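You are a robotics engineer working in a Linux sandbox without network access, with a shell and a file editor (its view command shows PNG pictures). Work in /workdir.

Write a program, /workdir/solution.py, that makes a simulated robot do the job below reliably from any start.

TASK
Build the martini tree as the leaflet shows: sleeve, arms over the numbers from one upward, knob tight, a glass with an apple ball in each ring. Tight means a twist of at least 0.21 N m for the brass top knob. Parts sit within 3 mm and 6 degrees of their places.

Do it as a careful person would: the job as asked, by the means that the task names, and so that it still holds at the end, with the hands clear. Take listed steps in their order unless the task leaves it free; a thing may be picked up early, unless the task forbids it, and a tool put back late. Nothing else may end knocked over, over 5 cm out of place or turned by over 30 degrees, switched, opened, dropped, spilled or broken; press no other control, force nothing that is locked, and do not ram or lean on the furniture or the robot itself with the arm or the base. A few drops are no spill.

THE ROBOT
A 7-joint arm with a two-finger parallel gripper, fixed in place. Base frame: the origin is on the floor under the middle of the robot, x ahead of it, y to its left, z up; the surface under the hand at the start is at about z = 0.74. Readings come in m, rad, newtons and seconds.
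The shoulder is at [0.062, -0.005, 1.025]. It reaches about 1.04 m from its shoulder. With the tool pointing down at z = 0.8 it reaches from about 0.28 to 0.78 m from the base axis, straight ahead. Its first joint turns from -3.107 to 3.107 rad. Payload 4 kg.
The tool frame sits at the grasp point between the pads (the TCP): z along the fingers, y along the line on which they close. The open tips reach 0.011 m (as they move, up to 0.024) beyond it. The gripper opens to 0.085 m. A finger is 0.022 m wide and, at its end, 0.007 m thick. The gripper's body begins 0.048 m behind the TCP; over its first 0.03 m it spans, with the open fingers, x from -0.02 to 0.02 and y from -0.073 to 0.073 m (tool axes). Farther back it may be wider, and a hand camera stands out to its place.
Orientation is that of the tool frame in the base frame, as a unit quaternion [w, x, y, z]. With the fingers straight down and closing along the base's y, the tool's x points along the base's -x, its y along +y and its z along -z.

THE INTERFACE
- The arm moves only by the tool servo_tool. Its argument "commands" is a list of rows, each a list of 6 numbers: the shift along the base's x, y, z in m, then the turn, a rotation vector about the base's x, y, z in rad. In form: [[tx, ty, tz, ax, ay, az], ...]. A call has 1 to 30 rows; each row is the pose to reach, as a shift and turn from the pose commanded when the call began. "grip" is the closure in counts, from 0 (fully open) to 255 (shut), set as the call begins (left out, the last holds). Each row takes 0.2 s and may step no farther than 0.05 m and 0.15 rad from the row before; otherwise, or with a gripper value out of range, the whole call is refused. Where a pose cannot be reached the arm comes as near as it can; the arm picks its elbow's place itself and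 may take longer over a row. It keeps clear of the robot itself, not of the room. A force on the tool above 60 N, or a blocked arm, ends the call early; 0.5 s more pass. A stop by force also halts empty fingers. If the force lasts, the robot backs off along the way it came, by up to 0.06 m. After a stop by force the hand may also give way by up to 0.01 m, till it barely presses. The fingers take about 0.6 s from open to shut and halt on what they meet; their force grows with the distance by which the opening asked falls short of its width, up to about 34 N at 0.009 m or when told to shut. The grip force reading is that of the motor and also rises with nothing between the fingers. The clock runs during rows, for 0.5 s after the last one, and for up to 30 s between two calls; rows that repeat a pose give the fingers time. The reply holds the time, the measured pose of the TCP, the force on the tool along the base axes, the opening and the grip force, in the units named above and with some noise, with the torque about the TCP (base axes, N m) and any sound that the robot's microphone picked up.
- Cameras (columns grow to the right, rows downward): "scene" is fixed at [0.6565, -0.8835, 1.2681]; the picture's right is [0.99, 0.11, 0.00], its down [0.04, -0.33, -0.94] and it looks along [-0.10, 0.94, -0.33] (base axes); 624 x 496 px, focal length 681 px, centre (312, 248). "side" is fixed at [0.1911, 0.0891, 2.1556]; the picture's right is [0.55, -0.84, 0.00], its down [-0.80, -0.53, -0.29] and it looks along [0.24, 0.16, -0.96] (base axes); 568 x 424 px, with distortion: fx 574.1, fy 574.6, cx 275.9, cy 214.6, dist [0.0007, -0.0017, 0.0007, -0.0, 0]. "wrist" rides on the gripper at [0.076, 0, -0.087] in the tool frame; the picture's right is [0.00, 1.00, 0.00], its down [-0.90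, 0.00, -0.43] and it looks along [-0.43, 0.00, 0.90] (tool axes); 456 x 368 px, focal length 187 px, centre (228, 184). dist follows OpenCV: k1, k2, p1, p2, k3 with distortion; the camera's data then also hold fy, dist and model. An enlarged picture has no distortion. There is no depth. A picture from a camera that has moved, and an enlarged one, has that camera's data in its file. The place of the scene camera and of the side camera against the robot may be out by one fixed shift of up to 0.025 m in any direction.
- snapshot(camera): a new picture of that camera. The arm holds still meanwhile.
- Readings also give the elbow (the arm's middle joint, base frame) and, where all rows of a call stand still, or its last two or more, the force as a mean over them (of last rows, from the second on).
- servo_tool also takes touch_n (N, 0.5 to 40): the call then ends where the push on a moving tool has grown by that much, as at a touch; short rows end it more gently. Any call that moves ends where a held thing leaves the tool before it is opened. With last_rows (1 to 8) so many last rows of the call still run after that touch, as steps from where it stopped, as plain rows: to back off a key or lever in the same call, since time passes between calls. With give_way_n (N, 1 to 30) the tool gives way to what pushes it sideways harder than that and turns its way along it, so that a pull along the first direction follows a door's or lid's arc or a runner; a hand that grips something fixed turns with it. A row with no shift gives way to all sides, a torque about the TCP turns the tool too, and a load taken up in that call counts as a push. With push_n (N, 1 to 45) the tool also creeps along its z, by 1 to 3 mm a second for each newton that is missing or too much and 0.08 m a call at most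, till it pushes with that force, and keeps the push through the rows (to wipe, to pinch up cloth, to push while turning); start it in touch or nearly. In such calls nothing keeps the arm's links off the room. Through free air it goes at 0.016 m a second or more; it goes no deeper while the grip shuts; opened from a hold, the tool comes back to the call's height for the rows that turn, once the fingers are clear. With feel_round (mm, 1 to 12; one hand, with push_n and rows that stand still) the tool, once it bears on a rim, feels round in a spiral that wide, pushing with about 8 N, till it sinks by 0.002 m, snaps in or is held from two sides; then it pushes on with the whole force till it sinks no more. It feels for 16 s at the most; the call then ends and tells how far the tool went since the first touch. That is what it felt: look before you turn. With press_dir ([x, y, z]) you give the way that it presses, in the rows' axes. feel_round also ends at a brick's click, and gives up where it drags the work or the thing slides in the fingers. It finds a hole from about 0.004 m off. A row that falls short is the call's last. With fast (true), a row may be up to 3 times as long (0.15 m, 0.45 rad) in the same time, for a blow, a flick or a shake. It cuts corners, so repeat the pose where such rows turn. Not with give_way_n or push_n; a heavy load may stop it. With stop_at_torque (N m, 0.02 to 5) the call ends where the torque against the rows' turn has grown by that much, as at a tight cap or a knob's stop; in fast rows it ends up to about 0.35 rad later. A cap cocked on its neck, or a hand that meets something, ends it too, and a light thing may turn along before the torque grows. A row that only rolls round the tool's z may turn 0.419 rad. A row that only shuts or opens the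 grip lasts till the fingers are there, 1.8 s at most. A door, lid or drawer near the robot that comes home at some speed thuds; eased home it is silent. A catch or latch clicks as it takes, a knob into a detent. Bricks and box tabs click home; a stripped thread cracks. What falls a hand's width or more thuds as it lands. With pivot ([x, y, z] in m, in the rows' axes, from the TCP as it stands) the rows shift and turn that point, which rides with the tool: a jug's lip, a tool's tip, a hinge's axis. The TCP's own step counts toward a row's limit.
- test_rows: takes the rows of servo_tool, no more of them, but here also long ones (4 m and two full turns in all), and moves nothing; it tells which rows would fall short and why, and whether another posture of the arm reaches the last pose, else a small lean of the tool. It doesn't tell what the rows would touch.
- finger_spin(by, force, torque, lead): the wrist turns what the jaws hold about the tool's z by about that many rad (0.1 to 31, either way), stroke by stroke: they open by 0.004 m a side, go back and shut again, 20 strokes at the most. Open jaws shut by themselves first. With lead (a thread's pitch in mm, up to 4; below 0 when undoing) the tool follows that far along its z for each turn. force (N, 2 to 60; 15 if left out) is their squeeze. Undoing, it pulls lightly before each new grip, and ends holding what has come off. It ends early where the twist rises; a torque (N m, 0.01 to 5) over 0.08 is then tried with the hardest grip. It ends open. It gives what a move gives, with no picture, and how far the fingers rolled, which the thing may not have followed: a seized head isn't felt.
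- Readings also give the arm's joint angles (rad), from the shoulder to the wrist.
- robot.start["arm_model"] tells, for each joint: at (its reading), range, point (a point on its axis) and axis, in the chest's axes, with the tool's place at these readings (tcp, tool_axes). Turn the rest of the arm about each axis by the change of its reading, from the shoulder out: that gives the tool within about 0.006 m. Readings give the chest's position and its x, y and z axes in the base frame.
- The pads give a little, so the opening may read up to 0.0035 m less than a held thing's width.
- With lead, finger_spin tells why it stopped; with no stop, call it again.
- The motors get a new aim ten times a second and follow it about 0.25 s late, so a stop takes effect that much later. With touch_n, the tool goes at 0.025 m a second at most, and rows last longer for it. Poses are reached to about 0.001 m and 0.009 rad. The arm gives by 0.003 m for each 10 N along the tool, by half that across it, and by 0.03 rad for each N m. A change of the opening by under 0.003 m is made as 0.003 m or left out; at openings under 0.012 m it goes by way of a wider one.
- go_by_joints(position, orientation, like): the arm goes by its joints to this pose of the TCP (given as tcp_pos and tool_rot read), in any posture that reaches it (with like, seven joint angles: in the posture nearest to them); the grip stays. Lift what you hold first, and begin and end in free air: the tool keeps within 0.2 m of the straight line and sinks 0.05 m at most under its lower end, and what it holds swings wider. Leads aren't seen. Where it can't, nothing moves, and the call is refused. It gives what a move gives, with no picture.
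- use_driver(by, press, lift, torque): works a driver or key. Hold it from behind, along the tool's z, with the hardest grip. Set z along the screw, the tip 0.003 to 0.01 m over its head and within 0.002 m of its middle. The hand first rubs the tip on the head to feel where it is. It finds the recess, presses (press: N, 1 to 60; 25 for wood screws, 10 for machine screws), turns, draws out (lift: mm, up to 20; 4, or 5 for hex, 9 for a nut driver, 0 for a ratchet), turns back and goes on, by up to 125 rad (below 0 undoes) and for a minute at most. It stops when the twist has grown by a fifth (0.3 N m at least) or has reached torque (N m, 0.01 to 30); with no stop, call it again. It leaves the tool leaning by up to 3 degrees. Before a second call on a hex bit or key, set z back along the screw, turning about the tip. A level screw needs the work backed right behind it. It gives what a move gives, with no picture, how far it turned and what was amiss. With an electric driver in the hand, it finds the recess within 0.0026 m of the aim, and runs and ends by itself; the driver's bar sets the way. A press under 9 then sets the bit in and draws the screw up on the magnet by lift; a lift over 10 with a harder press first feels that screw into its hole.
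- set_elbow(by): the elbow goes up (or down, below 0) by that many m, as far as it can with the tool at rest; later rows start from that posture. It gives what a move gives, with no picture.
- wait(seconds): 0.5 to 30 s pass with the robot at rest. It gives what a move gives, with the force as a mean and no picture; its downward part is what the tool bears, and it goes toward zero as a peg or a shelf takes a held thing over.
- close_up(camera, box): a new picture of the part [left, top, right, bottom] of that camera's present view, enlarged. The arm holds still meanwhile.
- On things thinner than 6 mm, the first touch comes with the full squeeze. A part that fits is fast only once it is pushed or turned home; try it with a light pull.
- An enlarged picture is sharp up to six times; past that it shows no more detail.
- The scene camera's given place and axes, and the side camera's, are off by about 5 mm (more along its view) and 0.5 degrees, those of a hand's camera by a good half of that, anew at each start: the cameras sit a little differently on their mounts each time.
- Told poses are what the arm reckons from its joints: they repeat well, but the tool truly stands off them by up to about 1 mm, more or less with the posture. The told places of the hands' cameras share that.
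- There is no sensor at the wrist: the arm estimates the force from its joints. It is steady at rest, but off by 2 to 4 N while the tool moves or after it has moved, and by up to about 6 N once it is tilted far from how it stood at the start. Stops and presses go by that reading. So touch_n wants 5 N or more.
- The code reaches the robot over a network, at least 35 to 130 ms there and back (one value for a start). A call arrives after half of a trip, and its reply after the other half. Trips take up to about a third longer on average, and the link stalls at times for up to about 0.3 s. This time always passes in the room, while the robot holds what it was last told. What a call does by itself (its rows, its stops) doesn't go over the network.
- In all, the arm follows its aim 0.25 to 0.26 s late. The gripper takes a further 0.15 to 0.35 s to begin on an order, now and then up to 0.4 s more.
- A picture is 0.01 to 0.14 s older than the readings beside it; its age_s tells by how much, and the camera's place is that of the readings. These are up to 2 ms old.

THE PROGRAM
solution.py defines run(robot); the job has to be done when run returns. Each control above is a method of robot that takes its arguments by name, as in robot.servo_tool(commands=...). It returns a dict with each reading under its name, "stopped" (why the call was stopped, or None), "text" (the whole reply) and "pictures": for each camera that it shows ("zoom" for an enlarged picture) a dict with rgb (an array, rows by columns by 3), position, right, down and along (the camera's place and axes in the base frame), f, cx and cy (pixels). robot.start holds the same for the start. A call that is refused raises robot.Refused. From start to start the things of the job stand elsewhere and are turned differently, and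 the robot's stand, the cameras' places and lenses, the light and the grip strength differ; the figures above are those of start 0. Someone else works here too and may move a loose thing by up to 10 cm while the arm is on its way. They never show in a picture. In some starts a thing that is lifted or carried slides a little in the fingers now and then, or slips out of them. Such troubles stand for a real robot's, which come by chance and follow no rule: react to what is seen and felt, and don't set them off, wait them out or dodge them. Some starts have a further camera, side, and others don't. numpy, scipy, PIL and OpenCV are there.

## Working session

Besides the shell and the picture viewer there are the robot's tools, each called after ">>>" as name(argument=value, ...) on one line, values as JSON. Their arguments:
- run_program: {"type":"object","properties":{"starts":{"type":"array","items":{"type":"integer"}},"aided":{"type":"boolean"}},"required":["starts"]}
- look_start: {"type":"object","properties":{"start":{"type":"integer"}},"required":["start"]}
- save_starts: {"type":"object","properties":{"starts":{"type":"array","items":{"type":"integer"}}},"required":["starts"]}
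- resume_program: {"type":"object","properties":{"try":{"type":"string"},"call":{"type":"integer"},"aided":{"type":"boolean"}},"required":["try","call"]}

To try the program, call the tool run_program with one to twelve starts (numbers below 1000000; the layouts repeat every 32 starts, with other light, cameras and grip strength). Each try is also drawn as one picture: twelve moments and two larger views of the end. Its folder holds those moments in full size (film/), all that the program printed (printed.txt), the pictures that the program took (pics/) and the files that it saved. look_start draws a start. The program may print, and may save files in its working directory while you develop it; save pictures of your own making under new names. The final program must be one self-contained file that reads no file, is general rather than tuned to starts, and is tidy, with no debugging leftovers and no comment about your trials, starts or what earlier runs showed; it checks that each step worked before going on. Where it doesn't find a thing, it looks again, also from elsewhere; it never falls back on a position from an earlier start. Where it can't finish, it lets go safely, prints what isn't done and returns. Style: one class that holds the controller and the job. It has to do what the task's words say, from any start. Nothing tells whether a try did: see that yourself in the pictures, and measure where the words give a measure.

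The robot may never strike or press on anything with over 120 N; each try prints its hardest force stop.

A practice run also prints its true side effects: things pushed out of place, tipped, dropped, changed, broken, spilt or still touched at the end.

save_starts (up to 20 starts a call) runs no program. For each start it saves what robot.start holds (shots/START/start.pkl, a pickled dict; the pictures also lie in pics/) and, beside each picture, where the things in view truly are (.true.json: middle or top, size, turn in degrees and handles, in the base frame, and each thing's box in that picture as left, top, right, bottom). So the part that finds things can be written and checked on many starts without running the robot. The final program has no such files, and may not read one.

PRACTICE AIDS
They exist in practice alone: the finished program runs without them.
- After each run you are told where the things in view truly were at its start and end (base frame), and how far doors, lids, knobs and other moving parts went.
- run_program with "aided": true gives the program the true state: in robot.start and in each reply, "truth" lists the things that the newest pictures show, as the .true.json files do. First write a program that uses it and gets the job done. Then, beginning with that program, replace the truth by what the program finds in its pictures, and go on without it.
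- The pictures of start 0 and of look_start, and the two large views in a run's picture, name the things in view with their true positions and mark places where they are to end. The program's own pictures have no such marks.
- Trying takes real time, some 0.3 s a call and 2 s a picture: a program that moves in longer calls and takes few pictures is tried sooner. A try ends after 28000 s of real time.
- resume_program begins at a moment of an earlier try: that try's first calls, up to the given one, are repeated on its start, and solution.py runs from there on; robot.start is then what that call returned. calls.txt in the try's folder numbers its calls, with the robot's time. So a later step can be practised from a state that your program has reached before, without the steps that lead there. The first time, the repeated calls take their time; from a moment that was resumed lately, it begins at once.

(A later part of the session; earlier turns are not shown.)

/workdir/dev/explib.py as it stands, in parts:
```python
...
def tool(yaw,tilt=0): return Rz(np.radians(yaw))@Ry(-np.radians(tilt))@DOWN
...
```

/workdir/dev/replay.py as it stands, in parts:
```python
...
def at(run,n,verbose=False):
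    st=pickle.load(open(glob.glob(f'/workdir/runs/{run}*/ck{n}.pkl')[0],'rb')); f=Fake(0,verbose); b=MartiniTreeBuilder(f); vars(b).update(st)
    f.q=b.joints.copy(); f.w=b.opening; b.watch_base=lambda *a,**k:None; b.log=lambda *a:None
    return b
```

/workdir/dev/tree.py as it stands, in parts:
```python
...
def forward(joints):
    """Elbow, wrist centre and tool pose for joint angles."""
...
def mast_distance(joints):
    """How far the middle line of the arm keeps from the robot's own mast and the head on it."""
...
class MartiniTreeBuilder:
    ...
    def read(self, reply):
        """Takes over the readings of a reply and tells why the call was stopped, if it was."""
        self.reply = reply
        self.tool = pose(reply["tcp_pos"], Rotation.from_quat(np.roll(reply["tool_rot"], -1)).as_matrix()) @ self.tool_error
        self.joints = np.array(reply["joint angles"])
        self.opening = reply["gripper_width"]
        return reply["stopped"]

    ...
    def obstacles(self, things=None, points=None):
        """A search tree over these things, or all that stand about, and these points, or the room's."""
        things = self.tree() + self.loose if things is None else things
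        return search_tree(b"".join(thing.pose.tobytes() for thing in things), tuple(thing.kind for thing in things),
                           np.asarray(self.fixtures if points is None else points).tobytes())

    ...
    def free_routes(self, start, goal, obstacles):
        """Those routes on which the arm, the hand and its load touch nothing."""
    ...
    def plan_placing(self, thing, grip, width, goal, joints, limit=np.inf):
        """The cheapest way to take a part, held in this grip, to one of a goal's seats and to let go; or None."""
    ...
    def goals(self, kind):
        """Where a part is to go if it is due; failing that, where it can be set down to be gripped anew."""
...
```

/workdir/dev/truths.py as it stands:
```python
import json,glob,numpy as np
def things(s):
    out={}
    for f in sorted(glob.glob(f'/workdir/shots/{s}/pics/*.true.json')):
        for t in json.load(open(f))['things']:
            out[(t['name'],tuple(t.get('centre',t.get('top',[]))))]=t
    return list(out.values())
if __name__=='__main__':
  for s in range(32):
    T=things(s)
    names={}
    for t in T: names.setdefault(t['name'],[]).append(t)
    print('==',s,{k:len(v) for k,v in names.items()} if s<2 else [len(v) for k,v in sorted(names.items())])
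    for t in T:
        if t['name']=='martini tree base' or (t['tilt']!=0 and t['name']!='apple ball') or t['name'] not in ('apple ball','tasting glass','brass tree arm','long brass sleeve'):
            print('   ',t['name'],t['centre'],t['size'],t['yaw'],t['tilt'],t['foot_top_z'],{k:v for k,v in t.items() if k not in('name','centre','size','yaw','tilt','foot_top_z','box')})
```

```bash
cd /workdir; cat dev/p2_see.py; cat dev/dbg.py dev/make.py dev/replay.py dev/sum.py
```

```text
def edge_field(image):
    """The colour gradient with its angle doubled, so that it has no sign, and the level of its noise."""
    smooth = cv2.GaussianBlur(image, (0, 0), 0.7)
    dx, dy = (cv2.Sobel(smooth, cv2.CV_32F, *order, scale=0.125) for order in ((1, 0), (0, 1)))
    field = np.dstack([(dx * dx - dy * dy).sum(2), 2 * (dx * dy).sum(2)])
    strength = np.sqrt(norm(field, axis=2, keepdims=True)) + 1e-6
    return field / strength, 1.0 + 3 * float(np.percentile(strength[::3, ::3], 30))


def edge_planes(view):
    """At half size, for each of eight directions: how much more of an edge is near than for the others."""
    strength = norm(view.edges, axis=2) + 1e-6
    clear = strength ** 2 / (strength ** 2 + view.noise ** 2)
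    planes = []
    for angle in np.arange(8) * np.pi / 4:
        aligned = np.maximum(view.edges @ np.float32([np.cos(angle), np.sin(angle)]) / strength, 0) ** 2
        near = cv2.dilate(cv2.blur(clear * aligned, (3, 3)), np.ones((3, 3)))
        planes.append(cv2.GaussianBlur(near, (0, 0), 1.0)[::2, ::2])
    planes = 100 * (planes - np.mean(planes, 0))
    return np.pad(planes.astype(np.int8), ((0, 0), (MARGIN, MARGIN), (MARGIN, MARGIN)))


def normals_of(view, edges):
    """Pixels and normals in a view of points with tangents."""
    pixels = project(view, edges[..., :3])
    return pixels, unit(project(view, edges[..., :3] + 1e-4 * edges[..., 3:]) - pixels)[..., ::-1] * (-1, 1)


def nearest_edges(view, pixels, normals, reach):
    """The offset along each normal to the most likely edge within reach, and how clear that edge is."""
    step = max(0.5, reach / 12)
    offsets = step * np.arange(-np.ceil(reach / step) - 1, np.ceil(reach / step) + 2)
    along = np.array([-1.2, 0, 1.2])[:, None] * (normals[:, None, ::-1] * (-1, 1))
    grid = pixels[:, None, None] + offsets[:, None, None] * normals[:, None, None] + along[:, None]
    doubled = np.c_[normals[:, 0] ** 2 - normals[:, 1] ** 2, 2 * normals[:, 0] * normals[:, 1]]
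    field = sample(view.edges, grid).mean(2)
    slope = np.maximum(np.einsum("ijk,ik->ij", field, doubled), 0) ** 3 / ((field ** 2).sum(2) + 1e-6)
    before, here, after = slope[:, :-2], slope[:, 1:-1], slope[:, 2:]
    weight = np.sqrt(here) * (here >= before) * (here > after) * np.exp(-(offsets[1:-1] / reach) ** 2)
    best = np.arange(len(pixels)), weight.argmax(1)
    between = 0.5 * (before - after)[best] / np.minimum((before - 2 * here + after)[best], -1e-6)
    strength = here[best] * (weight[best] > 0)
    return offsets[1:-1][best[1]] + step * between.clip(-1, 1), strength ** 2 / (strength ** 2 + view.noise ** 2)


def placed(frame, edges):
    return np.concatenate([carry(frame, edges[..., :3]), edges[..., 3:] @ frame[:3, :3].T], -1)


def visible_outline(view, kind, frame, others=()):
    """The edges of a part that a view shows, in the part's frame."""
    eye = view.camera[:3, 3]
    if not in_sight(view, carry(frame, cloud(kind)[::12])).any():
        return np.zeros((0, 6))
    edges = outline(kind, carry(inv(frame), eye))
    edges = edges[in_sight(view, carry(frame, edges[:, :3]))]
    for other in others:
        if not solid(other.kind, carry(inv(other.pose) @ frame, [MIDDLE[kind]])).any():  # else a ball in its glass
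            ends = carry(inv(other.pose) @ frame, edges[:, :3])
            rays = unit(carry(inv(other.pose), eye) - ends)
            size, towards = norm(cloud(other.kind) - MIDDLE[other.kind], axis=1).max(), MIDDLE[other.kind] - ends
            near = norm(np.cross(towards, rays), axis=1) < size
            steps = ((towards * rays).sum(1)[near, None] + np.arange(-size, size, 0.003)).clip(0.002)
            near[near] = solid(other.kind, ends[near, None] + steps[..., None] * rays[near, None], -0.0003).any(1)
            edges = edges[~near]
    return edges


def adjust(sights, spread, reaches):
    """The unknowns, each within its spread, that lay outlines on the edges in pictures, and how well they do.

    A sight is a view, outline points, a function of the unknowns that gives the pose of the outline, and
    the play: how far the arm's own error may have moved that one view.  The score is the share of the
    outlines that shows as an edge, less what chance would give.
    """
    sights = [sight for sight in sights if len(sight[1]) > 3]
    count = len(spread)
    spread = np.r_[spread, np.repeat([sight[3] + 1e-7 for sight in sights], 2)]
    unknowns = np.zeros(len(spread))

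    def drawn(number):
        view, edges, frame_of, _ = sights[number]
        edges = placed(frame_of(unknowns[:count]), edges)
        pixels, normals = normals_of(view, edges)
        per_metre = view.focal / norm(edges[:, :3].mean(0) - view.camera[:3, 3])
        return pixels, pixels + per_metre * unknowns[count + 2 * number:][:2], normals, per_metre

    for reach in reaches if sights else ():
        rows, offsets, weights, scales = [], [], [], []
        for number, (view, edges, frame_of, _) in enumerate(sights):
            plain, pixels, normals, per_metre = drawn(number)
            offset, clear = nearest_edges(view, pixels, normals, max(1.5, reach * per_metre))
            moved = [project(view, carry(frame_of(near), edges[:, :3])) for near in unknowns[:count] + 1e-5 * np.eye(count)]
            rows.append(np.c_[((moved - plain) * normals).sum(2).T / 1e-5,
                              np.kron(np.eye(len(sights))[number], per_metre * normals)])
            offsets.append(offset)
            weights.append(clear)
            scales.append(np.full(len(edges), max(0.45, reach * per_metre / 4)))
        rows, offsets, weights, scales = map(np.concatenate, (rows, offsets, weights, scales))
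        step = np.zeros(len(spread))
        for widen in (3, 2, 1, 1):
            robust = 0.15 * weights / (scales ** 2 + ((offsets - rows @ step) / widen) ** 2)
            step = np.linalg.solve(rows.T @ (robust[:, None] * rows) + np.diag(spread ** -2.0),
                                   rows.T @ (robust * offsets) - unknowns * spread ** -2.0)
        unknowns += step
    shown = [np.zeros(10)]
    for number, sight in enumerate(sights):
        _, pixels, normals, per_metre = drawn(number)
        along, across = (nearest_edges(sight[0], pixels, way, max(1.5, 0.0005 * per_metre))[1]
                         for way in (normals, normals[:, ::-1] * (-1, 1)))
        shown.append(along - across)
    return unknowns[:count], np.concatenate(shown).mean()


def fit(kind, frame, views, spread, reaches=(0.004, 0.003, 0.002, 0.001), others=()):
    """The pose of a part, near the given one, whose outline suits the views best, and its score."""
    def frame_of(start, unknowns):
        return shifted(start, unknowns[:3], unknowns[3:], carry(start, MIDDLE[kind]))

    play = 0.0004 * any(norm(view.tool - views[0].tool) > 0.05 for view in views)
    for stage in (reaches, (min(reaches) + 2 * play, min(reaches), 0.0005)):
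        sights = [(view, visible_outline(view, kind, frame, others), partial(frame_of, frame), play) for view in views]
        unknowns, score = adjust(sights, np.array(spread), stage)
        frame = frame_of(frame, unknowns)
    return frame, score


def resting_poses(kind, ways):
    """The poses of a part that lies on level ground in one of these ways, with its middle over the origin."""
    poses = []
    for roll, pitch, count in ways[kind]:
        lying = turn("y", pitch * DEG) @ turn("x", roll * DEG) @ pose(-np.array(MIDDLE[kind]))
        lying[2, 3] -= carry(lying, cloud(kind))[:, 2].min()
        poses.extend(turn("z", 2 * np.pi * np.arange(count) / count) @ lying)
    return np.array(poses)


def scan(kind, rests, spots, views):
    """For each spot on the ground, the resting pose in which the part suits the views best, and how well."""
    scores, counts = np.zeros((len(spots), len(rests))), np.full(len(spots), 0.3)
    size = 0.042 if kind in ("glass", "sleeve") else 0.07  # within a patch all spots share one perspective
    _, patches = np.unique(np.c_[np.floor(spots[:, :2] / size), spots[:, 2]], axis=0, return_inverse=True)
    lift = np.median(rests[:, 2] @ np.r_[MIDDLE[kind], 1]) * UP
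    for view in views:
        seen = in_sight(view, spots + lift, border=15, margin=0.004)
        planes = view.planes = edge_planes(view) if view.planes is None else view.planes
        strides = np.array([1, planes.shape[2], planes[0].size])
        for patch in np.unique(patches[seen]):
            members = np.flatnonzero(seen & (patches == patch))
            centre = spots[members].mean(0)
            looks = np.rint(4 * unit(view.camera[:3, 3] - centre - lift) @ rests[:, :3, :3]).astype(int)
            edges = np.array([sketch(kind, *look) for look in looks.tolist()])
            edges = (edges.reshape(len(rests), -1, 3) @ np.swapaxes(rests[:, :3, :3], 1, 2)).reshape(edges.shape)
            edges[..., :3] += rests[:, None, :3, 3] + centre
            pixels, normals = normals_of(view, edges)
            offsets = np.rint((pixels - project(view, centre + lift)) / 2).clip(1 - MARGIN, MARGIN - 1)
            directions = np.rint(np.arctan2(normals[..., 1], normals[..., 0]) * 8 / np.pi) % 8
            steps = (np.dstack([offsets, directions]) @ strides).astype(np.int32)
            starts = ((np.rint(project(view, spots[members] + lift) / 2) + MARGIN) @ strides[:2]).astype(np.int32)
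            scores[members] += planes.take(steps.T[:, :, None] + starts).sum(0, dtype=np.int16).T / (100 * len(steps.T))
            counts[members] += 1
    return scores.argmax(1), scores.max(1) / counts


def grid(centre, half, step, height=TABLE):
    """Rows and columns of points in a level square."""
    across = np.arange(-half, half, step)
    return np.dstack(np.broadcast_arrays(centre[0] + across[None], centre[1] + across[:, None], height))


def colours(views, points):
    """The median colour of points over the views that show them; nan where none does."""
    flat = points.reshape(-1, 3)
    layers = np.full((len(views),) + flat.shape, np.nan, np.float32)
    for layer, view in zip(layers, views):
        seen = in_sight(view, flat, margin=0.003)
        layer[seen] = sample(view.image, project(view, points)).reshape(-1, 3)[seen]
    return np.ma.median(np.ma.masked_invalid(layers), 0).filled(np.nan).reshape(points.shape)


def dark_disc(view):
    """The pose of the base, but for fifths of a turn, from a disc darker than all around it."""
    points = grid(view.camera[:3, 3], 0.7, 0.004, TABLE + DISC)
    light = np.log(colours([view], points).mean(2) + 10)
    contrasts = []
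    for x, y, _ in heading(np.arange(24) * 15 * DEG):
        inner, outer = (np.roll(light, (-round(y * cells), -round(x * cells)), (0, 1)) for cells in (17, 22))
        contrasts.append(np.nan_to_num(outer - inner, nan=-0.3).clip(-0.3, 0.5))
    contrast = cv2.GaussianBlur(np.mean(contrasts, 0), (0, 0), 1) * (norm(points[..., :2], axis=2) > 0.25)
    if contrast.max() < 0.33:
        raise Mishap("saw no dark disc")
    centre = points.reshape(-1, 3)[contrast.argmax()]
    angles = np.arange(180) * 2 * DEG
    marks = colours([view], centre + np.linspace(0.025, 0.06, 12)[:, None, None] * heading(angles)).mean(2)
    return pose(centre - DISC * UP) @ turn("z", np.angle(np.nansum(marks * np.exp(5j * angles))) / 5)


def calibrate(base, views):
    """The pose of the base and the error of the camera's told place that suit the views best, and the score."""
    def seen_from(view, unknowns):
        camera = view.told @ shifted(error, unknowns[6:9], unknowns[9:])
        return view.camera @ inv(camera) @ shifted(base, unknowns[:3], unknowns[3:6])

    error = np.eye(4)
    spread = np.array([0.01, 0.01, 0.0006, 0.0003, 0.0003, 0.1] + [0.004] * 3 + [0.006] * 3)
    for reaches in ((0.012, 0.008, 0.006, 0.004, 0.003, 0.002), (0.003, 0.002, 0.001, 0.0005)):
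        sights = [(view, visible_outline(view, "base", base), partial(seen_from, view), 0.0005) for view in views]
        found, score = adjust(sights, spread, reaches)
        base, error = shifted(base, found[:3], found[3:6]), shifted(error, found[6:9], found[9:])
        for view in views:
            view.camera = view.told @ error
    return base, error, score


def finger_offset(views):
    """Where the views show the fingers, as a shift from the told tool frame."""
    fits = []
    for start in 0.0015 * np.array(list(product((-1, 0, 1), (-1, 0, 1), (0,)))):
        sights = [(view, pad_edges(view.opening), lambda shift, view=view: view.tool @ pose(start + shift), 0) for view in views]
        shift, score = adjust(sights, np.full(3, 0.002), (0.002, 0.0015, 0.001, 0.001, 0.0005, 0.0005))
        fits.append((score, start + shift))
    return max(fits, key=lambda found: found[0])[1]


def read_numbers(base, views):
    """The angles in the base's frame at which the numbers one to five stand, and how sure that is."""
    def standard(patch):
        patch = cv2.GaussianBlur(np.nan_to_num(patch, nan=np.nanmedian(patch)), (0, 0), 1.5)
        return unit((patch - patch.mean()).ravel())

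    digits = [standard(np.pad(cv2.resize(np.float32([[mark == "#" for mark in row] for row in digit.split()]), (30, 44)),
                              ((4, 4), (7, 7)))) for digit in DIGITS]
    square = np.dstack(np.broadcast_arrays(-np.arange(-25.5, 26)[:, None], -np.arange(-21.5, 22), 0)) * 0.0005
    angles, readings = 72 * DEG * np.arange(5), []
    for upward in 36 * DEG * np.arange(10):
        squares = np.vstack([carry(base @ pose(0.056 * heading(angle) + DISC * UP) @ turn("z", upward), square)
                             for angle in angles])
        patches = [standard(patch) for patch in np.split(colours(views, squares).mean(2), 5)]
        likeness = np.array(digits) @ np.array(patches).T
        numbers, places = linear_sum_assignment(likeness, maximize=True)
        readings.append((likeness[numbers, places].mean(), angles[places]))
    return max(readings, key=lambda reading: reading[0])[::-1]


def chroma(colour, grey):
    """How much redder than green and how much yellower than blue a colour is, compared with a grey."""
    red, green, blue = np.moveaxis(np.log((colour + 4) / (grey + 4)), -1, 0)
    return red - green, green - blue


def table_grey(views, base):
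    """The colour of the table round the base."""
    around = colours(views, carry(base, np.linspace(0.08, 0.095, 4)[:, None, None] * heading(np.arange(90) * 4 * DEG)))
    return np.nanmedian(around.reshape(-1, 3), axis=0)


def find_boards(views, base):
    """The two wooden boards next to the base."""
    points = grid(base[:3, 3], 0.6, 0.003, TABLE + BOARD)
    redder, yellower = chroma(colours(views, points), table_grey(views, base))
    wood = cv2.morphologyEx(((redder > -0.05) & (yellower > 0.22)).astype(np.uint8), cv2.MORPH_CLOSE, np.ones((3, 3)))
    cv2.drawContours(wood, cv2.findContours(wood, cv2.RETR_EXTERNAL, cv2.CHAIN_APPROX_SIMPLE)[0], -1, 1, cv2.FILLED)
    wood = cv2.morphologyEx(wood, cv2.MORPH_OPEN, cv2.getStructuringElement(cv2.MORPH_ELLIPSE, (27, 27)))
< truncated lines 266-272 >
...order)[:, :2]
            nearest = np.c_[size / np.float64(-2) - border, border - size / np.float64(2)].argmax(1)
            low, high = np.reshape([np.median(border[nearest == side, side % 2]) for side in range(4)], (2, 2))
            boards.append(Record(pose=frame @ pose([*(low + high) / 2, 0]), half=(high - low) / 2 + 0.002))
    return sorted(boards, key=lambda board: norm(board.pose[:3, 3] - base[:3, 3]))[:2]


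def find_table(views, base, boards):
    """The outline of as much of the table as the views show."""
    points = grid(base[:3, 3], 0.9, 0.008)
    plain = abs(sum(chroma(colours(views, points), table_grey(views, base)))) < 0.08
    plain |= norm(points - base[:3, 3], axis=2) < 0.12
    for board in boards:
        plain |= (abs(carry(inv(board.pose), points)[..., :2]) < board.half + 0.03).all(2)
    _, parts = cv2.connectedComponents(cv2.morphologyEx(plain.astype(np.uint8), cv2.MORPH_OPEN, np.ones((5, 5))))
    return cv2.convexHull(points[parts == parts[len(parts) // 2, len(parts) // 2], :2].astype(np.float32))[:, 0]


def within(border, points, margin=0.0):
    """Whether points lie over the convex hull of a border, farther inside than the margin."""
    sides = ConvexHull(border[:, :2]).equations
    return (points[:, :2] @ sides[:, :2].T + sides[:, 2]).max(1) < -margin


def fence(table):
    """Points that wall in the space over the table and between it and the robot."""
    posts = np.vstack([table, 0.3 * heading(np.arange(12) * 30 * DEG)[:, :2]])
    posts = posts[ConvexHull(posts).vertices]
    posts = np.vstack([np.linspace(a, b, int(norm(a - b) / 0.025) + 2) for a, b in zip(posts, np.roll(posts, 1, 0))])
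    posts = posts[norm(posts, axis=1) > 0.33]
    return np.vstack([np.c_[posts, np.full(len(posts), height)] for height in np.arange(TABLE, 1.6, 0.03)])


def busy(views, points):
    """Whether most of the views that show a point, and two at least, show some edge near it."""
    edged, shown = np.zeros((2, len(points)))
    for view in views:
        density = cv2.blur((norm(view.edges, axis=2) > 2 * view.noise).astype(np.float32), (41, 41))
        seen = in_sight(view, points, margin=0.003)
        columns, rows = project(view, points[seen]).astype(int).T
        edged[seen] += density[rows, columns] > 0.02
        shown += seen
    return (shown > 1) & (edged > 0.6 * shown)


def bare_table(views, base, table, grey):
    """Points on the table, each with its distance from the nearest place that is not bare."""
    points = grid(base[:3, 3], 0.7, 0.01)
    flat = points.reshape(-1, 3)
    bare = (abs(chroma(colours(views, points), grey)[0]) < 0.05).ravel() & ~busy(views, flat) & within(table, flat)
    room = 0.01 * cv2.distanceTransform(bare.reshape(points.shape[:2]).astype(np.uint8), cv2.DIST_L2, 5) + 0.01
    return np.c_[flat, room.ravel()][bare]


def has_its_colour(thing, views, grey):
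    """Tells a knob and a ball from other round things of their size."""
    colour = np.nanmedian(colours(views, middle(thing) + 0.4 * cloud("ball")), axis=0)
    redder, yellower = chroma(colour, grey)
    return {"knob": redder > 0 and yellower > 0.38, "ball": redder < 0.085}.get(thing.kind, True)


def search(kind, count, views, spots, known, grey, ways, strictness):
    """Up to so many parts of a kind that the views show at the spots, apart from the known things."""
    rests = resting_poses(kind, ways)
    best, scores = scan(kind, rests, spots, views)
    candidates, found = [], []
    for _ in range(2 * count + 10):
        index = scores.argmax()
        thing = Record(kind=kind, pose=pose(spots[index]) @ rests[best[index]])
        if scores[index] < 0.15:
            break
        scores[norm(spots - spots[index], axis=1) < 0.012] = 0
        if not any(overlap(thing, other) for other in known):
            for reaches in ((0.005, 0.004, 0.003, 0.002), (0.002, 0.001)):
                thing.pose, thing.score = fit(kind, thing.pose, views, [0.003] * 3 + [0.15] * 3, reaches, known)
            if thing.score > strictness * SURE[kind] and has_its_colour(thing, views, grey):
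                candidates.append(thing)
    for thing in sorted(candidates, key=lambda thing: -thing.score):
        if len(found) < count and not any(overlap(thing, other) for other in known + found):
            found.append(thing)
    return found


def matched_points(views):
    """Points in space where features of two views match and their rays meet."""
    sift, matcher, features, found = cv2.SIFT_create(2500), cv2.BFMatcher(), [], [np.zeros((0, 3))]
    for view in views:
        keys, looks = sift.detectAndCompute(view.image.mean(2).clip(0, 255).astype(np.uint8), None)
        if len(keys) > 2:
            rays = np.c_[(np.array([key.pt for key in keys]) - view.centre) / view.focal, np.ones(len(keys))]
            features.append((view.camera[:3, 3], unit(rays @ view.camera[:3, :3].T), looks))
    for (eye, rays, looks), (other_eye, other_rays, other_looks) in combinations(features, 2):
        pairs = [(best.queryIdx, best.trainIdx) for best, second in matcher.knnMatch(looks, other_looks, k=2)
                 if best.distance < 0.8 * second.distance]
        if pairs:
            first, second = rays[[pair[0] for pair in pairs]], other_rays[[pair[1] for pair in pairs]]
            across = np.cross(first, second)
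            depth = (np.cross(other_eye - eye, second) * across).sum(1) / ((across ** 2).sum(1) + 1e-9)
            good = (abs(unit(across) @ (other_eye - eye)) < 0.002) & (norm(across, axis=1) > 0.15) & (depth > 0.1)
            found.append(eye + depth[good, None] * first[good])
    return np.vstack(found)


def find_leaflets(views, random):
    """Points that cover the leaning leaflets and close off the room behind them."""
    points = matched_points(views)
    points = points[(points[:, 2] > TABLE + 0.02) & (points[:, 2] < TABLE + 0.4)]
    covers = []
    while len(points) > 25:
        picks = points[random.integers(len(points), size=(1500, 3))]
        normals = unit(np.cross(picks[:, 1] - picks[:, 0], picks[:, 2] - picks[:, 0]))
        near = abs(normals @ points.T - (normals * picks[:, 0]).sum(1)[:, None]) < 0.003
        near &= (norm(points - picks.mean(1)[:, None], axis=2) < 0.35) & (abs(abs(normals[:, 2:]) - 0.5) < 0.35)
        sheet = points[near[near.sum(1).argmax()]]
        points = points[~near[near.sum(1).argmax()]]
        sheet = sheet[cKDTree(sheet).query(sheet, 6)[0][:, -1] < 0.04]
        if len(sheet) < 25:
            break
        centre = sheet.mean(0)
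        _, spreads, axes = np.linalg.svd(sheet - centre, full_matrices=False)
        if spreads[1] < 0.025 * np.sqrt(len(sheet)):
            continue
        sideways = unit(np.cross(axes[2], UP))
        upward = np.cross(sideways, axes[2])
        left, right = np.sort((sheet - centre) @ sideways)[[0, -1]]
        top = max(((sheet - centre) @ upward).max() + 0.03, (TABLE + 0.28 - centre[2]) / upward[2])
        lengths = np.arange((TABLE - centre[2]) / upward[2], top, 0.008)
        face = centre + np.arange(left - 0.028, right + 0.032, 0.008)[:, None, None] * sideways + lengths[:, None] * upward
        rim = np.vstack([face[0], face[-1], face[:, -1]])[::2]
        covers.append(np.vstack([*face, *np.linspace(rim, rim * (1, 1, 0) + TABLE * UP, 14)]))
    return covers


# ======================================================================================== DEBUG ONLY
import os, pickle, time, traceback, json
np.set_printoptions(precision=1, suppress=True, linewidth=200)


class Proxy:
    def __init__(self, robot, count):
        self._r, self.n, self.start, self.Refused, self.log = robot, count, robot.start, robot.Refused, None

    def __getattr__(self, name):
        def call(**k):
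            self.n += 1
            try:
                r = getattr(self._r, name)(**k)
            except self.Refused as e:
                self.log(f'  {name} REFUSED {str(e)[:200]}'); raise
            if name not in ('close_up', 'snapshot', 'wait'):
                extra = {a: b for a, b in k.items() if a not in ('commands', 'position', 'orientation', 'like')}
                last = np.array(k['commands'][-1]) * 1000 if 'commands' in k else ''
                self.log(f"  {name} {last} {extra} -> p{np.array(r['tcp_pos']) * 1000} F{np.array(r['ft_force'])} T{np.array(r['torque']) * 100} w{r['gripper_width'] * 1000:.1f}/{r['grip_force']:.0f}"
                         + (f" STOP {r['stopped']}" if r['stopped'] else ''))
                told = [l for l in r['text'].splitlines() if l.strip() and l.split(':')[0].strip() not in
                        ('clock', 'tcp_pos', 'tool_rot', 'ft_force', 'torque', 'gripper_width', 'grip_force', 'joint angles', 'elbow', 'chest position', 'chest axes', 'mean force', "joints allow a turn about the tool's z of")]
                if told: self.log('     TEXT ' + ' | '.join(told)[:500])
            return r
        return call


class Debug(MartiniTreeBuilder):
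    SKIP = ('robot', 'file', 't0')

    def __init__(self, robot, resume=None):
        self.file, self.t0, self.shots, self.done = open('log.txt', 'w'), time.time(), 0, 0
        proxy = Proxy(robot, 0); proxy.log = self.log
        if resume:
            state = pickle.load(open(resume, 'rb')); proxy.n = state.pop('calls'); vars(self).update(state)
            self.robot = proxy; self.read(robot.start); self.lag = np.zeros(6)
            for k, v in dict(in_doubt=False, way_out=None).items(): vars(self).setdefault(k, v)
            if self.held: vars(self.held).setdefault('setbacks', 0)
        else:
            super().__init__(proxy)

    def log(self, text):
        self.file.write(f"{self.robot.n:4d} {self.reply['clock']:6.1f} {text}\n"); self.file.flush()

    def checkpoint(self, name=''):
        state = {k: v for k, v in vars(self).items() if k not in self.SKIP}; state['calls'] = self.robot.n
        state['lens'] = {**self.lens, 'rgb': np.zeros((368, 456, 0))}; state['reply'] = {k: v for k, v in self.reply.items() if k != 'pictures'}
        pickle.dump(state, open(f'ck{self.robot.n}.pkl', 'wb')); self.log(f'CHECKPOINT ck{self.robot.n} {name} real {time.time() - self.t0:.0f} cpu {time.process_time():.0f}')

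    def dump(self, view, name, **more):
        d = {k: v for k, v in vars(view).items() if k not in ('edges', 'planes')}
        d['image'] = cv2.imencode('.jpg', view.image.clip(0, 255).astype(np.uint8), [cv2.IMWRITE_JPEG_QUALITY, 97, cv2.IMWRITE_JPEG_SAMPLING_FACTOR, cv2.IMWRITE_JPEG_SAMPLING_FACTOR_444])[1]
        pickle.dump({**d, **more}, open(name + '.pkl', 'wb'))

    def measure(self, thing, views, *a, **k):
        before = thing.pose.copy()
        ok = super().measure(thing, views, *a, **k)
        self.shots += 1
        d = difference(before, thing.pose)
        self.log(f"SEE {self.shots} {thing.kind}{'(held)' if thing is self.held else ''} {thing.score:.2f} {'' if ok else 'NOT THERE'} d{(carry(thing.pose, MIDDLE[thing.kind] if thing.kind != 'arm' else (0, 0, 0)) - carry(before, MIDDLE[thing.kind] if thing.kind != 'arm' else (0, 0, 0))) * 1000} r{d[3:] / DEG} at{thing.pose[:3, 3] * 1000} tilt {np.degrees(np.arccos(min(1, thing.pose[2, 2]))):.1f}")
        others = [(o.kind, o.pose if o is not self.held else self.tool @ o.grip) for o in self.tree() + self.loose + [self.held] if o and o is not thing]
        self.dump(views[-1], f'see{self.shots:03d}', kind=thing.kind, before=before, after=thing.pose, score=thing.score, others=others, args=(a, k))
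        return ok

    def take_stock(self, views, *a):
        for i, v in enumerate(views): self.dump(v, f'surv{self.robot.n}_{i}')
        found = super().take_stock(views, *a)
        self.log(f'STOCK {len(found)} ' + ' '.join(f'{t.kind[0]}{t.score:.2f}{(middle(t) * 1000).round()}<{np.degrees(np.arccos(min(1, t.pose[2, 2]))):.0f}' for t in found))
        return found

    def pick(self, plan):
        g = inv(plan.path[-1]) @ plan.thing.pose
        self.log(f"PICK {plan.thing.kind} at {middle(plan.thing) * 1000} cost {plan.cost:.1f} lean {np.degrees(np.arctan2(g[0, 2], -g[2, 2])):.0f} {'' if plan.placing.goal.on_tree else 'to park'}")
        super().pick(plan)

    def advance(self):
        step = '%s %d' % self.undone()[0]
        if step == CONFIG.get('until'): raise SystemError('until')
        self.checkpoint(f"STEP {step} {'held ' + self.held.kind if self.held else ''}")
        super().advance()


def run(robot):
    builder = Debug(robot, CONFIG.get('resume'))
    try:
        exec(CONFIG.get('code', 'builder.build()'), globals() | {'builder': builder, 'b': builder})
    except Exception:
        builder.log(traceback.format_exc()); print(traceback.format_exc()[-300:])
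    print(f'real {time.time() - builder.t0:.0f} cpu {time.process_time():.0f} calls {builder.robot.n}')
#!/usr/bin/env python3
# make.py final | make.py [until=NAME] [resume=runs/X/ckN.pkl] [code=FILE]
import sys,glob,os
src=''.join(open(f).read() for f in sorted(glob.glob('/workdir/dev/p[0-9]_*.py')))
if sys.argv[1:]==['final']: src=''.join(l for l in src.splitlines(True) if not l.rstrip().endswith('# DEBUG'))
else:
    cfg=dict(a.split('=',1) for a in sys.argv[1:])
    if 'resume' in cfg: cfg['resume']=os.path.abspath(os.path.join('/workdir',cfg['resume']))
    if 'code' in cfg: cfg['code']=open(cfg['code']).read()
    src+=open('/workdir/dev/dbg.py').read()+f'\nCONFIG = {cfg!r}\n'
compile(src,'solution.py','exec'); open('/workdir/solution.py','w').write(src)
# exec: load(run, ck) -> builder on the kinematic stand-in
exec(open('/workdir/dev/see.py').read().split("if __name__")[0]); exec(open('/workdir/dev/fake.py').read())
def at(run,n,verbose=False):
    st=pickle.load(open(glob.glob(f'/workdir/runs/{run}*/ck{n}.pkl')[0],'rb')); f=Fake(0,verbose); b=MartiniTreeBuilder(f); vars(b).update(st)
    f.q=b.joints.copy(); f.w=b.opening; b.watch_base=lambda *a,**k:None; b.log=lambda *a:None
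    return b
#!/usr/bin/env python3
# sum.py RUNPREFIX : mishaps, stops and the end of each log
import sys,glob,re
for d in sorted(glob.glob(f'/workdir/runs/{sys.argv[1]}*')):
    L=open(d+'/log.txt').read().splitlines(); step=''; out=[]
    for l in L:
        if 'CHECKPOINT' in l: step=' '.join(l.split('STEP')[1].split()[:2]); ck=l.split()[3]
        if 'MISHAP' in l: out.append(f"{l.split()[0]}({step},{ck}) {l.split('MISHAP')[1][:70]}")
        elif 'STOP' in l and 'twist at the wrist' not in l and not (step.startswith('knob') and 'as much as was asked' in l): out.append(f"{l.split()[0]}({step}) stop:{l.split('STOP')[1][17:50]}")
        elif 'REFUSED' in l: out.append(f"{l.split()[0]} refused")
        elif 'STOCK' in l: out.append('stock'+l.split()[3])
        elif 'to park' in l: out.append(f"park {l.split()[3]}")
        elif 'Error' in l: out.append(l[:150])
    print(d.split('/')[-1],'|',open(d+'/printed.txt').read().strip().splitlines()[-2:] if glob.glob(d+'/printed.txt') else L[-1][:60]); print('    '+'; '.join(out)[:int(sys.argv[2]) if len(sys.argv)>2 else 900])
```

```bash
cd /workdir; python dev/sum.py 021 1500; ls runs/021_start21 | head -30; cat dev/t_surv.py dev/t_stock2.py; sed -n 1,60p dev/see.py
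```

```text
021_start1 | ['The martini tree is built.', 'real 1374 cpu 197 calls 1126']
    stock17; 275(arm 4) stop:: the held thing left the tool; t; 275(arm 4,ck260)  stopped in row 8: the held thing left the tool; the commanded pose is; stock12; 364(arm 4,ck353)  the arm is not where it was; stock12; park knob; 554(glass 0) stop:: the held thing left the tool; t; 554(glass 0,ck541)  stopped in row 7: the held thing left the tool; the commanded pose is; stock10; 682(glass 1) stop:eft the tool; the commanded pose ; 682(glass 1,ck680)  the held thing left the tool; the commanded pose is now the measured ; stock9; 772(glass 1) stop:: the held thing left the tool; t; 772(glass 1,ck759)  stopped in row 5: the held thing left the tool; the commanded pose is; stock9; 943(glass 4,ck943)  found no free route
021_start12 | ['The martini tree is built.', 'real 1110 cpu 127 calls 831']
    stock17; park knob; park knob; park knob; 344 refused; 347 refused; 349 refused; 349(knob 0,ck341)  found no free route; 352 refused; 355 refused; 357 refused; 357(knob 0,ck350)  found no free route; park glass; 548(glass 4,ck535)  the glass has slipped out of the fingers; stock6; park glass; 641(glass 4,ck627)  cannot make out the glass in the hand
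021_start2 | ['Not done: glass 5, ball 1, ball 2, ball 3, ball 4, ball 5.', 'real 1045 cpu 130 calls 716']
    stock17; park glass; 159 refused; 238(arm 2) stop:: the force on the tool changed b; 241(arm 2) stop:: the force on the tool changed b; 461(glass 3,ck451)  the glass is not where it was; stock6; stock7; park glass; 620(glass 3) stop:: the force on the tool changed b; 650(glass 3) stop:: the force on the tool changed b; park glass; 694(glass 4,ck694)  found no free route; 695(glass 4,ck695)  found no free route; 696(glass 4,ck696)  found no free route; 697(glass 4,ck697)  found no free route; 698(glass 4,ck698)  found no free route; 699(glass 4,ck699)  found no free route; 700(glass 4,ck700)  found no free route; 701(glass 4,ck701)  found no free route; 702(glass 4,ck702)  found no free route; 703(glass 4,ck703)  found no free route; 704(glass 4,ck704)  found no free route; 705(glass 4,ck705)  found no free route; 706(glass 4,ck706)  found no free route; 707(glass 4,ck707)  found no free route; 708(glass 4,ck708)  found no free route; 709(glass 4,ck709)  found no free route; 710(glass 4,ck710)  found no free route; 711(glass 4,ck711)  found no free route; 712(glass 4,ck712)  found no free route; 713(glass 4,ck713)  found no free route; 714(glass 4,ck714)  found no free route; 715(glass 4,ck715)  found no free route
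021_start21 | ['Not done: ball 3, ball 4, ball 5.', 'real 1803 cpu 209 calls 1811']
    stock14; stock17; 176(sleeve 0) stop:: the force on the tool changed b; 179(sleeve 0) stop:: the force on the tool changed b; 182(sleeve 0) stop:: the force on the tool changed b; 457(glass 1) stop:: the force on the tool changed b; 517(glass 3) stop:: the force on the tool changed b; 588(ball 1,ck576)  the base has been moved; stock3; stock4; 780(ball 2,ck772)  the base has been moved; stock3; 885(ball 2,ck876)  the base has been moved; stock3; 990(ball 2,ck981)  the base has been moved; stock3; 1095(ball 2,ck1086)  the base has been moved; stock2; stock2; 1263(ball 2,ck1254)  the base has been moved; stock3; 1368(ball 2,ck1359)  the base has been moved; stock2; stock3; 1536(ball 2,ck1527)  the base has been moved; stock3; 1641(ball 2,ck1632)  the base has been moved; stock2; stock2; 1809(ball 2,ck1800)  the base has been moved
021_start25 | ['The martini tree is built.', 'real 1042 cpu 97 calls 796']
    stock17; park glass; park knob
021_start3 | ['The martini tree is built.', 'real 1082 cpu 110 calls 836']
    stock17; 170 refused; 172 refused; 174 refused; 174(arm 1,ck168)  found no free route; park knob; park glass; 586(ball 0) stop:: the force on the tool changed b
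021_start4 | ['Not done: knob 1, glass 1, glass 2, glass 3, glass 4, glass 5, ball 1, ball 2, ball 3, ball 4, ball 5.', 'real 981 cpu 256 calls 741']
    stock17; park glass; park knob; 279 refused; 280 refused; park knob; 355(knob 0,ck347)  the knob is not where it was let go; stock8; stock11; park knob; park knob; park knob; park knob; park knob; park knob; park knob; park knob; park knob; park knob; park knob; 739(knob 0,ck731)  the knob is not where it was let go
021_start6 | ['The martini tree is built.', 'real 1082 cpu 122 calls 842']
    stock17; 103 refused; 139 refused; 164(arm 1,ck155)  the arm is not where it was; stock15; 448(glass 0) stop:: the force on the tool changed b; park glass
calls.txt
ck0.pkl
ck1011.pkl
ck1086.pkl
ck1097.pkl
ck1116.pkl
ck1254.pkl
ck1265.pkl
ck1284.pkl
ck1359.pkl
ck1370.pkl
ck1389.pkl
ck149.pkl
ck1527.pkl
ck1538.pkl
ck1557.pkl
ck1632.pkl
ck1643.pkl
ck165.pkl
ck1662.pkl
ck1800.pkl
ck189.pkl
ck19.pkl
ck204.pkl
ck219.pkl
ck235.pkl
ck252.pkl
ck269.pkl
ck285.pkl
ck302.pkl
exec(open('/workdir/dev/see.py').read().split("if __name__")[0])
run,n=sys.argv[1:3]
st=pickle.load(open(glob.glob(f'/workdir/runs/{run}*/ck{n}.pkl')[0],'rb'))
V=[seen(run,os.path.basename(f)[:-4]) for f in sorted(glob.glob(f'/workdir/runs/{run}*/surv{n}_*.pkl'))]
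idx=[int(a) for a in sys.argv[3:]] or range(len(V))
mont([draw(V[i],st['loose'],0.7) for i in idx],2)
# t_stock2.py RUN N : redo take_stock on a run's saved survey views
exec(open('/workdir/dev/see.py').read().split("if __name__")[0]); exec(open('/workdir/dev/fake.py').read())
run,n=sys.argv[1:3]
st=pickle.load(open(glob.glob(f'/workdir/runs/{run}*/ck{sys.argv[3] if len(sys.argv)>3 else n}.pkl')[0],'rb'))
V=[seen(run,os.path.basename(f)[:-4]) for f in sorted(glob.glob(f'/workdir/runs/{run}*/surv{n}_*.pkl'))]
b=MartiniTreeBuilder(Fake(0)); vars(b).update(st); b.loose=[]; t0=time.time(); b.loose=b.take_stock(V,[],1)
print(round(time.time()-t0),len(b.loose),' '.join(f'{t.kind[0]}{t.score:.2f}{(middle(t) * 1000).round()}<{np.degrees(np.arccos(min(1, t.pose[2, 2]))):.0f}' for t in b.loose))
#!/usr/bin/env python3
# see.py RUN n n n ... : montage of measure overlays (red: fitted)
exec(open('/workdir/dev/lib.py').read())
import pickle
def seen(run,n):
    d=pickle.load(open(glob.glob(f'/workdir/runs/{run}*/'+(f'see{int(n):03d}' if str(n).isdigit() else n)+'.pkl')[0],'rb')); d['image']=cv2.imdecode(d['image'],1).astype(np.float32); v=Record(**d); v.edges,v.noise=edge_field(v.image); v.planes=None
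    v.others=[Record(kind=k,pose=p) for k,p in getattr(v,'others',[])]; return v
def overlay(v,frame=None,scale=1.0,kind=None,label=''):
    im=cv2.resize(bgr(v),None,fx=scale,fy=scale,interpolation=cv2.INTER_CUBIC); frame=v.after if frame is None else frame
    e=visible_outline(v,kind or v.kind,frame,v.others)
    for u in project(v,carry(frame,e[:,:3])): cv2.circle(im,(int(((u[0]+.5)*scale-.5)*8),int(((u[1]+.5)*scale-.5)*8)),8,(0,0,255),-1,cv2.LINE_AA,3)
    cv2.putText(im,label,(4,16),0,0.5,(255,0,0),1); return im
if __name__=='__main__':
    run=sys.argv[1]; ns=[]
    for a in sys.argv[2:]: ns+=list(range(int(a.split('-')[0]),int(a.split('-')[-1])+1))
    cols=4 if len(ns)>6 else 3 if len(ns)>2 else 2; sc={4:1.0,3:1.35,2:2.0}[cols]
    mont([overlay(v,scale=sc,label=f'{n} {v.kind} {v.score:.2f}') for n in ns for v in [seen(run,n)]],cols)
```

```bash
cd /workdir; sed -n 338,360p runs/021_start12/calls.txt | cut -c1-330; grep -n "^ *3[45][0-9] " runs/021_start12/log.txt | cut -c1-260
```

```text
338 474.0 s servo_tool
339 475.7 s servo_tool
340 477.9 s servo_tool
341 477.9 s close_up
342 481.6 s go_by_joints
343 484.9 s go_by_joints
344 487.8 s go_by_joints
345 491.4 s go_by_joints
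346 495.1 s go_by_joints
347 496.2 s wait
348 497.9 s go_by_joints
349 501.0 s go_by_joints
350 504.7 s go_by_joints
351 506.9 s go_by_joints
352 508.1 s wait
353 512.4 s go_by_joints
354 512.4 s snapshot
355 516.9 s go_by_joints
356 518.0 s wait
357 518.1 s close_up
358 521.4 s servo_tool
359 522.5 s servo_tool
360 524.5 s servo_tool
282: 340  475.7   servo_tool [-0.   0.  79.9  2.   3.7 -3.8] {} -> p[412.1 253.  850.2] F[ 0.1 -0.6 -3.6] T[ 16.   7. -19.] w29.5/22
283: 341  477.9 SEE 66 knob(held) 0.75  d[-1.1  0.1 -0. ] r[0.  0.  0.1] at[393.3 281.5 835. ] tilt 92.1
284: 341  477.9 CHECKPOINT ck341 STEP knob 0 held knob real 493 cpu 75
285: 342  477.9   go_by_joints  {} -> p[411.9 250.6 981.8] F[ 2.2  0.9 -4. ] T[11. 41.  3.] w29.5/22
286: 343  481.6   go_by_joints  {} -> p[ 536.6  133.3 1029.4] F[-1.3 -0.8 -1.5] T[ 13.  -6. -35.] w29.5/22
287: 344  484.9   go_by_joints REFUSED it found no way there; nothing moved
288: 345  484.9   go_by_joints  {} -> p[ 536.5  131.6 1149.8] F[ 1.1 -1.6 -1.3] T[ 22.  13. -50.] w29.5/22
289: 346  487.8   go_by_joints  {} -> p[ 589.9  443.2 1137.1] F[ 0.6  0.6 -2.1] T[  4. -10. -60.] w29.5/22
290: 347  491.4   go_by_joints REFUSED it found no way there; nothing moved
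291: 348  491.4   go_by_joints  {} -> p[ 596.2  446.3 1255.1] F[ 1.3  0.6 -1.4] T[-17.  -6. -51.] w29.5/23
292: 349  495.1   go_by_joints REFUSED it found no way there; nothing moved
293: 349  495.1 MISHAP found no free route
294: 350  496.2 CHECKPOINT ck350 STEP knob 0 held knob real 511 cpu 79
295: 351  496.2   go_by_joints  {} -> p[ 603.6  448.8 1311.4] F[ 1.1  2.2 -2.4] T[ 11. -12. -49.] w29.5/22
296: 352  497.9   go_by_joints REFUSED it found no way there; nothing moved
297: 353  497.9   go_by_joints  {} -> p[ 580.6  427.9 1455.1] F[ 0.6  3.2 -3.1] T[ -2. -23. -76.] w29.5/22
298: 354  501.0   go_by_joints  {} -> p[ 507.5  651.1 1412. ] F[ 2.6  3.  -4.2] T[ 34. -32. -41.] w29.5/22
299: 355  504.7   go_by_joints REFUSED it found no way there; nothing moved
300: 356  504.7   go_by_joints  {} -> p[ 513.9  657.  1467.6] F[ 1.6  3.1 -3.7] T[ 29. -39. -53.] w29.5/21
301: 357  506.9   go_by_joints REFUSED it found no way there; nothing moved
302: 357  506.9 MISHAP found no free route
303: 358  508.1 CHECKPOINT ck358 STEP knob 0 held knob real 521 cpu 80
304: 359  508.1   go_by_joints  {} -> p[306.6 669.  946.1] F[-1.1 -0.3 -3.3] T[11.  1. -2.] w29.5/22
```

```bash
cd /workdir; cat dev/fake.py; cat > dev/t_r.py <<'EOF'
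exec(open('/workdir/dev/replay.py').read())
np.set_printoptions(precision=2,suppress=True,linewidth=200)
for run,ck in (('021_start12',341),('021_start12',350),('021_start12',358)):
    b=at(run,ck); thing=b.held
    print(run,ck,'q',b.joints, 'tool',b.tool[:3,3], b.tool[:3,2])
    plan=next(filter(None,(b.plan_placing(thing,thing.grip,thing.width,g,b.joints) for g in b.goals(thing.kind))))
    print(' goal',plan.joints[0],plan.path[0][:3,3],plan.path[0][:3,2])
    for r in islice(b.free_routes(b.joints,plan.joints[0],b.obstacles()),2):
        print('  route'); 
        for q in r: print('    ',q,forward(q)[2][:3,3],forward(q)[2][:3,2], mast_distance(q))
EOF
OMP_NUM_THREADS=1 python dev/t_r.py
```

```text
# kinematics-only stand-in for offline planner tests (exec after the program source)
import pickle,sys
sys.path.insert(0,'/workdir/dev')
from truths import things as true_things
np.set_printoptions(precision=2,suppress=True,linewidth=150)
class Fake:
    class Refused(Exception): pass
    def __init__(s,n,verbose=False):
        s.start=pickle.load(open(f'/workdir/shots/{n}/start.pkl','rb')); s.q=np.array(s.start['joint angles']); s.start['truth']=true_things(n); s.v=verbose; s.t=0; s.n=0; s.w=0.085
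    def rep(s):
        t=forward(s.q)[2]
        return {'tcp_pos':t[:3,3],'tool_rot':np.roll(Rotation.from_matrix(t[:3,:3]).as_quat(),1),'joint angles':s.q,'gripper_width':s.w,'stopped':None}
    def go_by_joints(s,position,orientation,like):
        if s.v: print('go',np.array(position),np.array(like),'z',forward(like)[2][:3,2],'wrist',forward(like)[1],'elbow',forward(like)[0])
        s.t+=0.5+abs(np.array(like)-s.q).max()/0.34; s.n+=1; s.q=np.array(like); return s.rep()
    def servo_tool(s,commands,grip=None,**k):
        if grip is not None: s.w=0.0851-0.000333*grip
        c=np.array(commands[-1]); t=shifted(forward(s.q)[2],c[:3],c[3:]); o=inverse(t); s.q=o[abs(o-s.q).sum(1).argmin()]; s.t+=0.5+0.2*len(commands); return s.rep()
    def wait(s,seconds): return s.rep()
021_start12 341 q [ 0.24  0.65 -0.    1.82 -0.67  0.96 -0.81] tool [0.41 0.25 0.85] [-0.27  0.46 -0.84]
 goal [ 0.96  0.88  0.    2.    1.79 -1.08 -0.3 ] [0.06 0.47 0.83] [-0.75  0.44 -0.5 ]
  route
     [ 0.24  0.65 -0.    1.82 -0.67  0.96 -0.81] [0.41 0.25 0.85] [-0.27  0.46 -0.84] 0.18633307652783934
     [ 0.24  0.44  0.    1.67 -0.57  1.26 -1.04] [0.41 0.25 0.98] [-0.27  0.46 -0.84] 0.18108405030686298
     [ 0.41  0.2  -0.    1.8   0.33  0.75 -1.01] [0.54 0.13 1.03] [ 0.45 -0.05 -0.89] 0.08759102456814784
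     [ 0.54  0.18  0.    1.46  2.02 -0.17 -2.44] [0.63 0.4  1.37] [ 0.76  0.64 -0.14] 0.07451601484996385
     [ 0.96  0.34 -0.    1.8   2.06 -1.36 -1.05] [0.06 0.47 1.1 ] [-0.75  0.44 -0.5 ] 0.08412500584778322
     [ 0.96  0.88  0.    2.    1.79 -1.08 -0.3 ] [0.06 0.47 0.83] [-0.75  0.44 -0.5 ] 0.17341333189691693
  route
     [ 0.24  0.65 -0.    1.82 -0.67  0.96 -0.81] [0.41 0.25 0.85] [-0.27  0.46 -0.84] 0.18633307652783934
     [ 0.24  0.5  -0.    1.73 -0.59  1.16 -0.98] [0.41 0.25 0.94] [-0.27  0.46 -0.84] 0.18633307652783934
     [-1.95  0.19 -2.05  2.02  0.76  0.57 -1.32] [ 0.53 -0.08  1.11] [ 0.67 -0.18 -0.72] 0.1578240854910224
     [ 0.55  0.25  0.    1.82  1.6  -0.5  -1.24] [0.51 0.45 1.15] [ 0.4   0.81 -0.43] 0.09012616802274535
     [ 0.96  0.36 -0.    1.83  2.05 -1.33 -1.  ] [0.06 0.47 1.08] [-0.75  0.44 -0.5 ] 0.09083885789531078
     [ 0.96  0.88  0.    2.    1.79 -1.08 -0.3 ] [0.06 0.47 0.83] [-0.75  0.44 -0.5 ] 0.17341333189691693
021_start12 350 q [ 0.26  0.34 -0.63  1.35  0.49  0.49 -0.01] tool [0.6  0.45 1.25] [ 0.66  0.57 -0.49]
 goal [ 0.96  0.88  0.    2.    1.79 -1.08 -0.3 ] [0.06 0.47 0.83] [-0.75  0.44 -0.5 ]
  route
     [ 0.26  0.34 -0.63  1.35  0.49  0.49 -0.01] [0.6  0.45 1.25] [ 0.66  0.56 -0.5 ] 0.1415773213864624
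     [ 0.31  0.33 -0.59  1.15  0.38  0.67  0.11] [0.6  0.45 1.31] [ 0.66  0.56 -0.5 ] 0.13616301430497046
     [ 0.52  0.52 -0.48  1.53  1.51 -0.12 -0.51] [0.5  0.62 1.15] [ 0.36  0.86 -0.37] 0.18633307652783934
     [ 0.96  0.73  0.    2.01  1.86 -1.12 -0.46] [0.06 0.47 0.89] [-0.75  0.44 -0.5 ] 0.17185735282190306
     [ 0.96  0.88  0.    2.    1.79 -1.08 -0.3 ] [0.06 0.47 0.83] [-0.75  0.44 -0.5 ] 0.17341333189691693
  route
     [ 0.26  0.34 -0.63  1.35  0.49  0.49 -0.01] [0.6  0.45 1.25] [ 0.66  0.56 -0.5 ] 0.1415773213864624
     [ 0.21  0.42 -0.92  0.9   0.63  0.93  0.04] [0.6  0.45 1.37] [ 0.66  0.56 -0.5 ] 0.17629847153554384
     [ 0.36  0.58 -0.89  1.38  1.1   0.11  0.06] [0.49 0.65 1.24] [ 0.37  0.89 -0.26] 0.18633307652783934
     [ 0.96  0.59  0.    1.98  1.93 -1.17 -0.63] [0.06 0.47 0.95] [-0.75  0.44 -0.5 ] 0.15747437100232445
     [ 0.96  0.88  0.    2.    1.79 -1.08 -0.3 ] [0.06 0.47 0.83] [-0.75  0.44 -0.5 ] 0.17341333189691693
021_start12 358 q [ 0.47  0.65 -1.18  0.83  1.18  0.46  0.29] tool [0.51 0.66 1.47] [ 0.48  0.87 -0.03]
 goal [ 1.16  1.12 -0.    1.22 -0.93  1.46  2.41] [0.03 0.56 0.83] [-0.86  0.   -0.5 ]
  route
     [ 0.47  0.65 -1.18  0.83  1.18  0.46  0.29] [0.52 0.67 1.46] [ 0.49  0.87 -0.04] 0.18633307652783934
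     [ 0.79  0.9  -0.65  1.03  0.19  0.97  1.31] [0.31 0.67 0.95] [-0.17  0.44 -0.88] 0.18633307652783934
     [ 1.16  1.12 -0.    1.22 -0.93  1.46  2.41] [0.03 0.56 0.83] [-0.86  0.   -0.5 ] 0.15194099026326874
  route
     [ 0.47  0.65 -1.18  0.83  1.18  0.46  0.29] [0.52 0.67 1.46] [ 0.49  0.87 -0.04] 0.18633307652783934
     [ 0.81  0.86 -0.66  0.91  0.17  1.12  1.3 ] [0.31 0.67 1.01] [-0.17  0.44 -0.88] 0.18633307652783934
     [ 1.16  1.12 -0.    1.22 -0.93  1.46  2.41] [0.03 0.56 0.83] [-0.86  0.   -0.5 ] 0.15194099026326874
```

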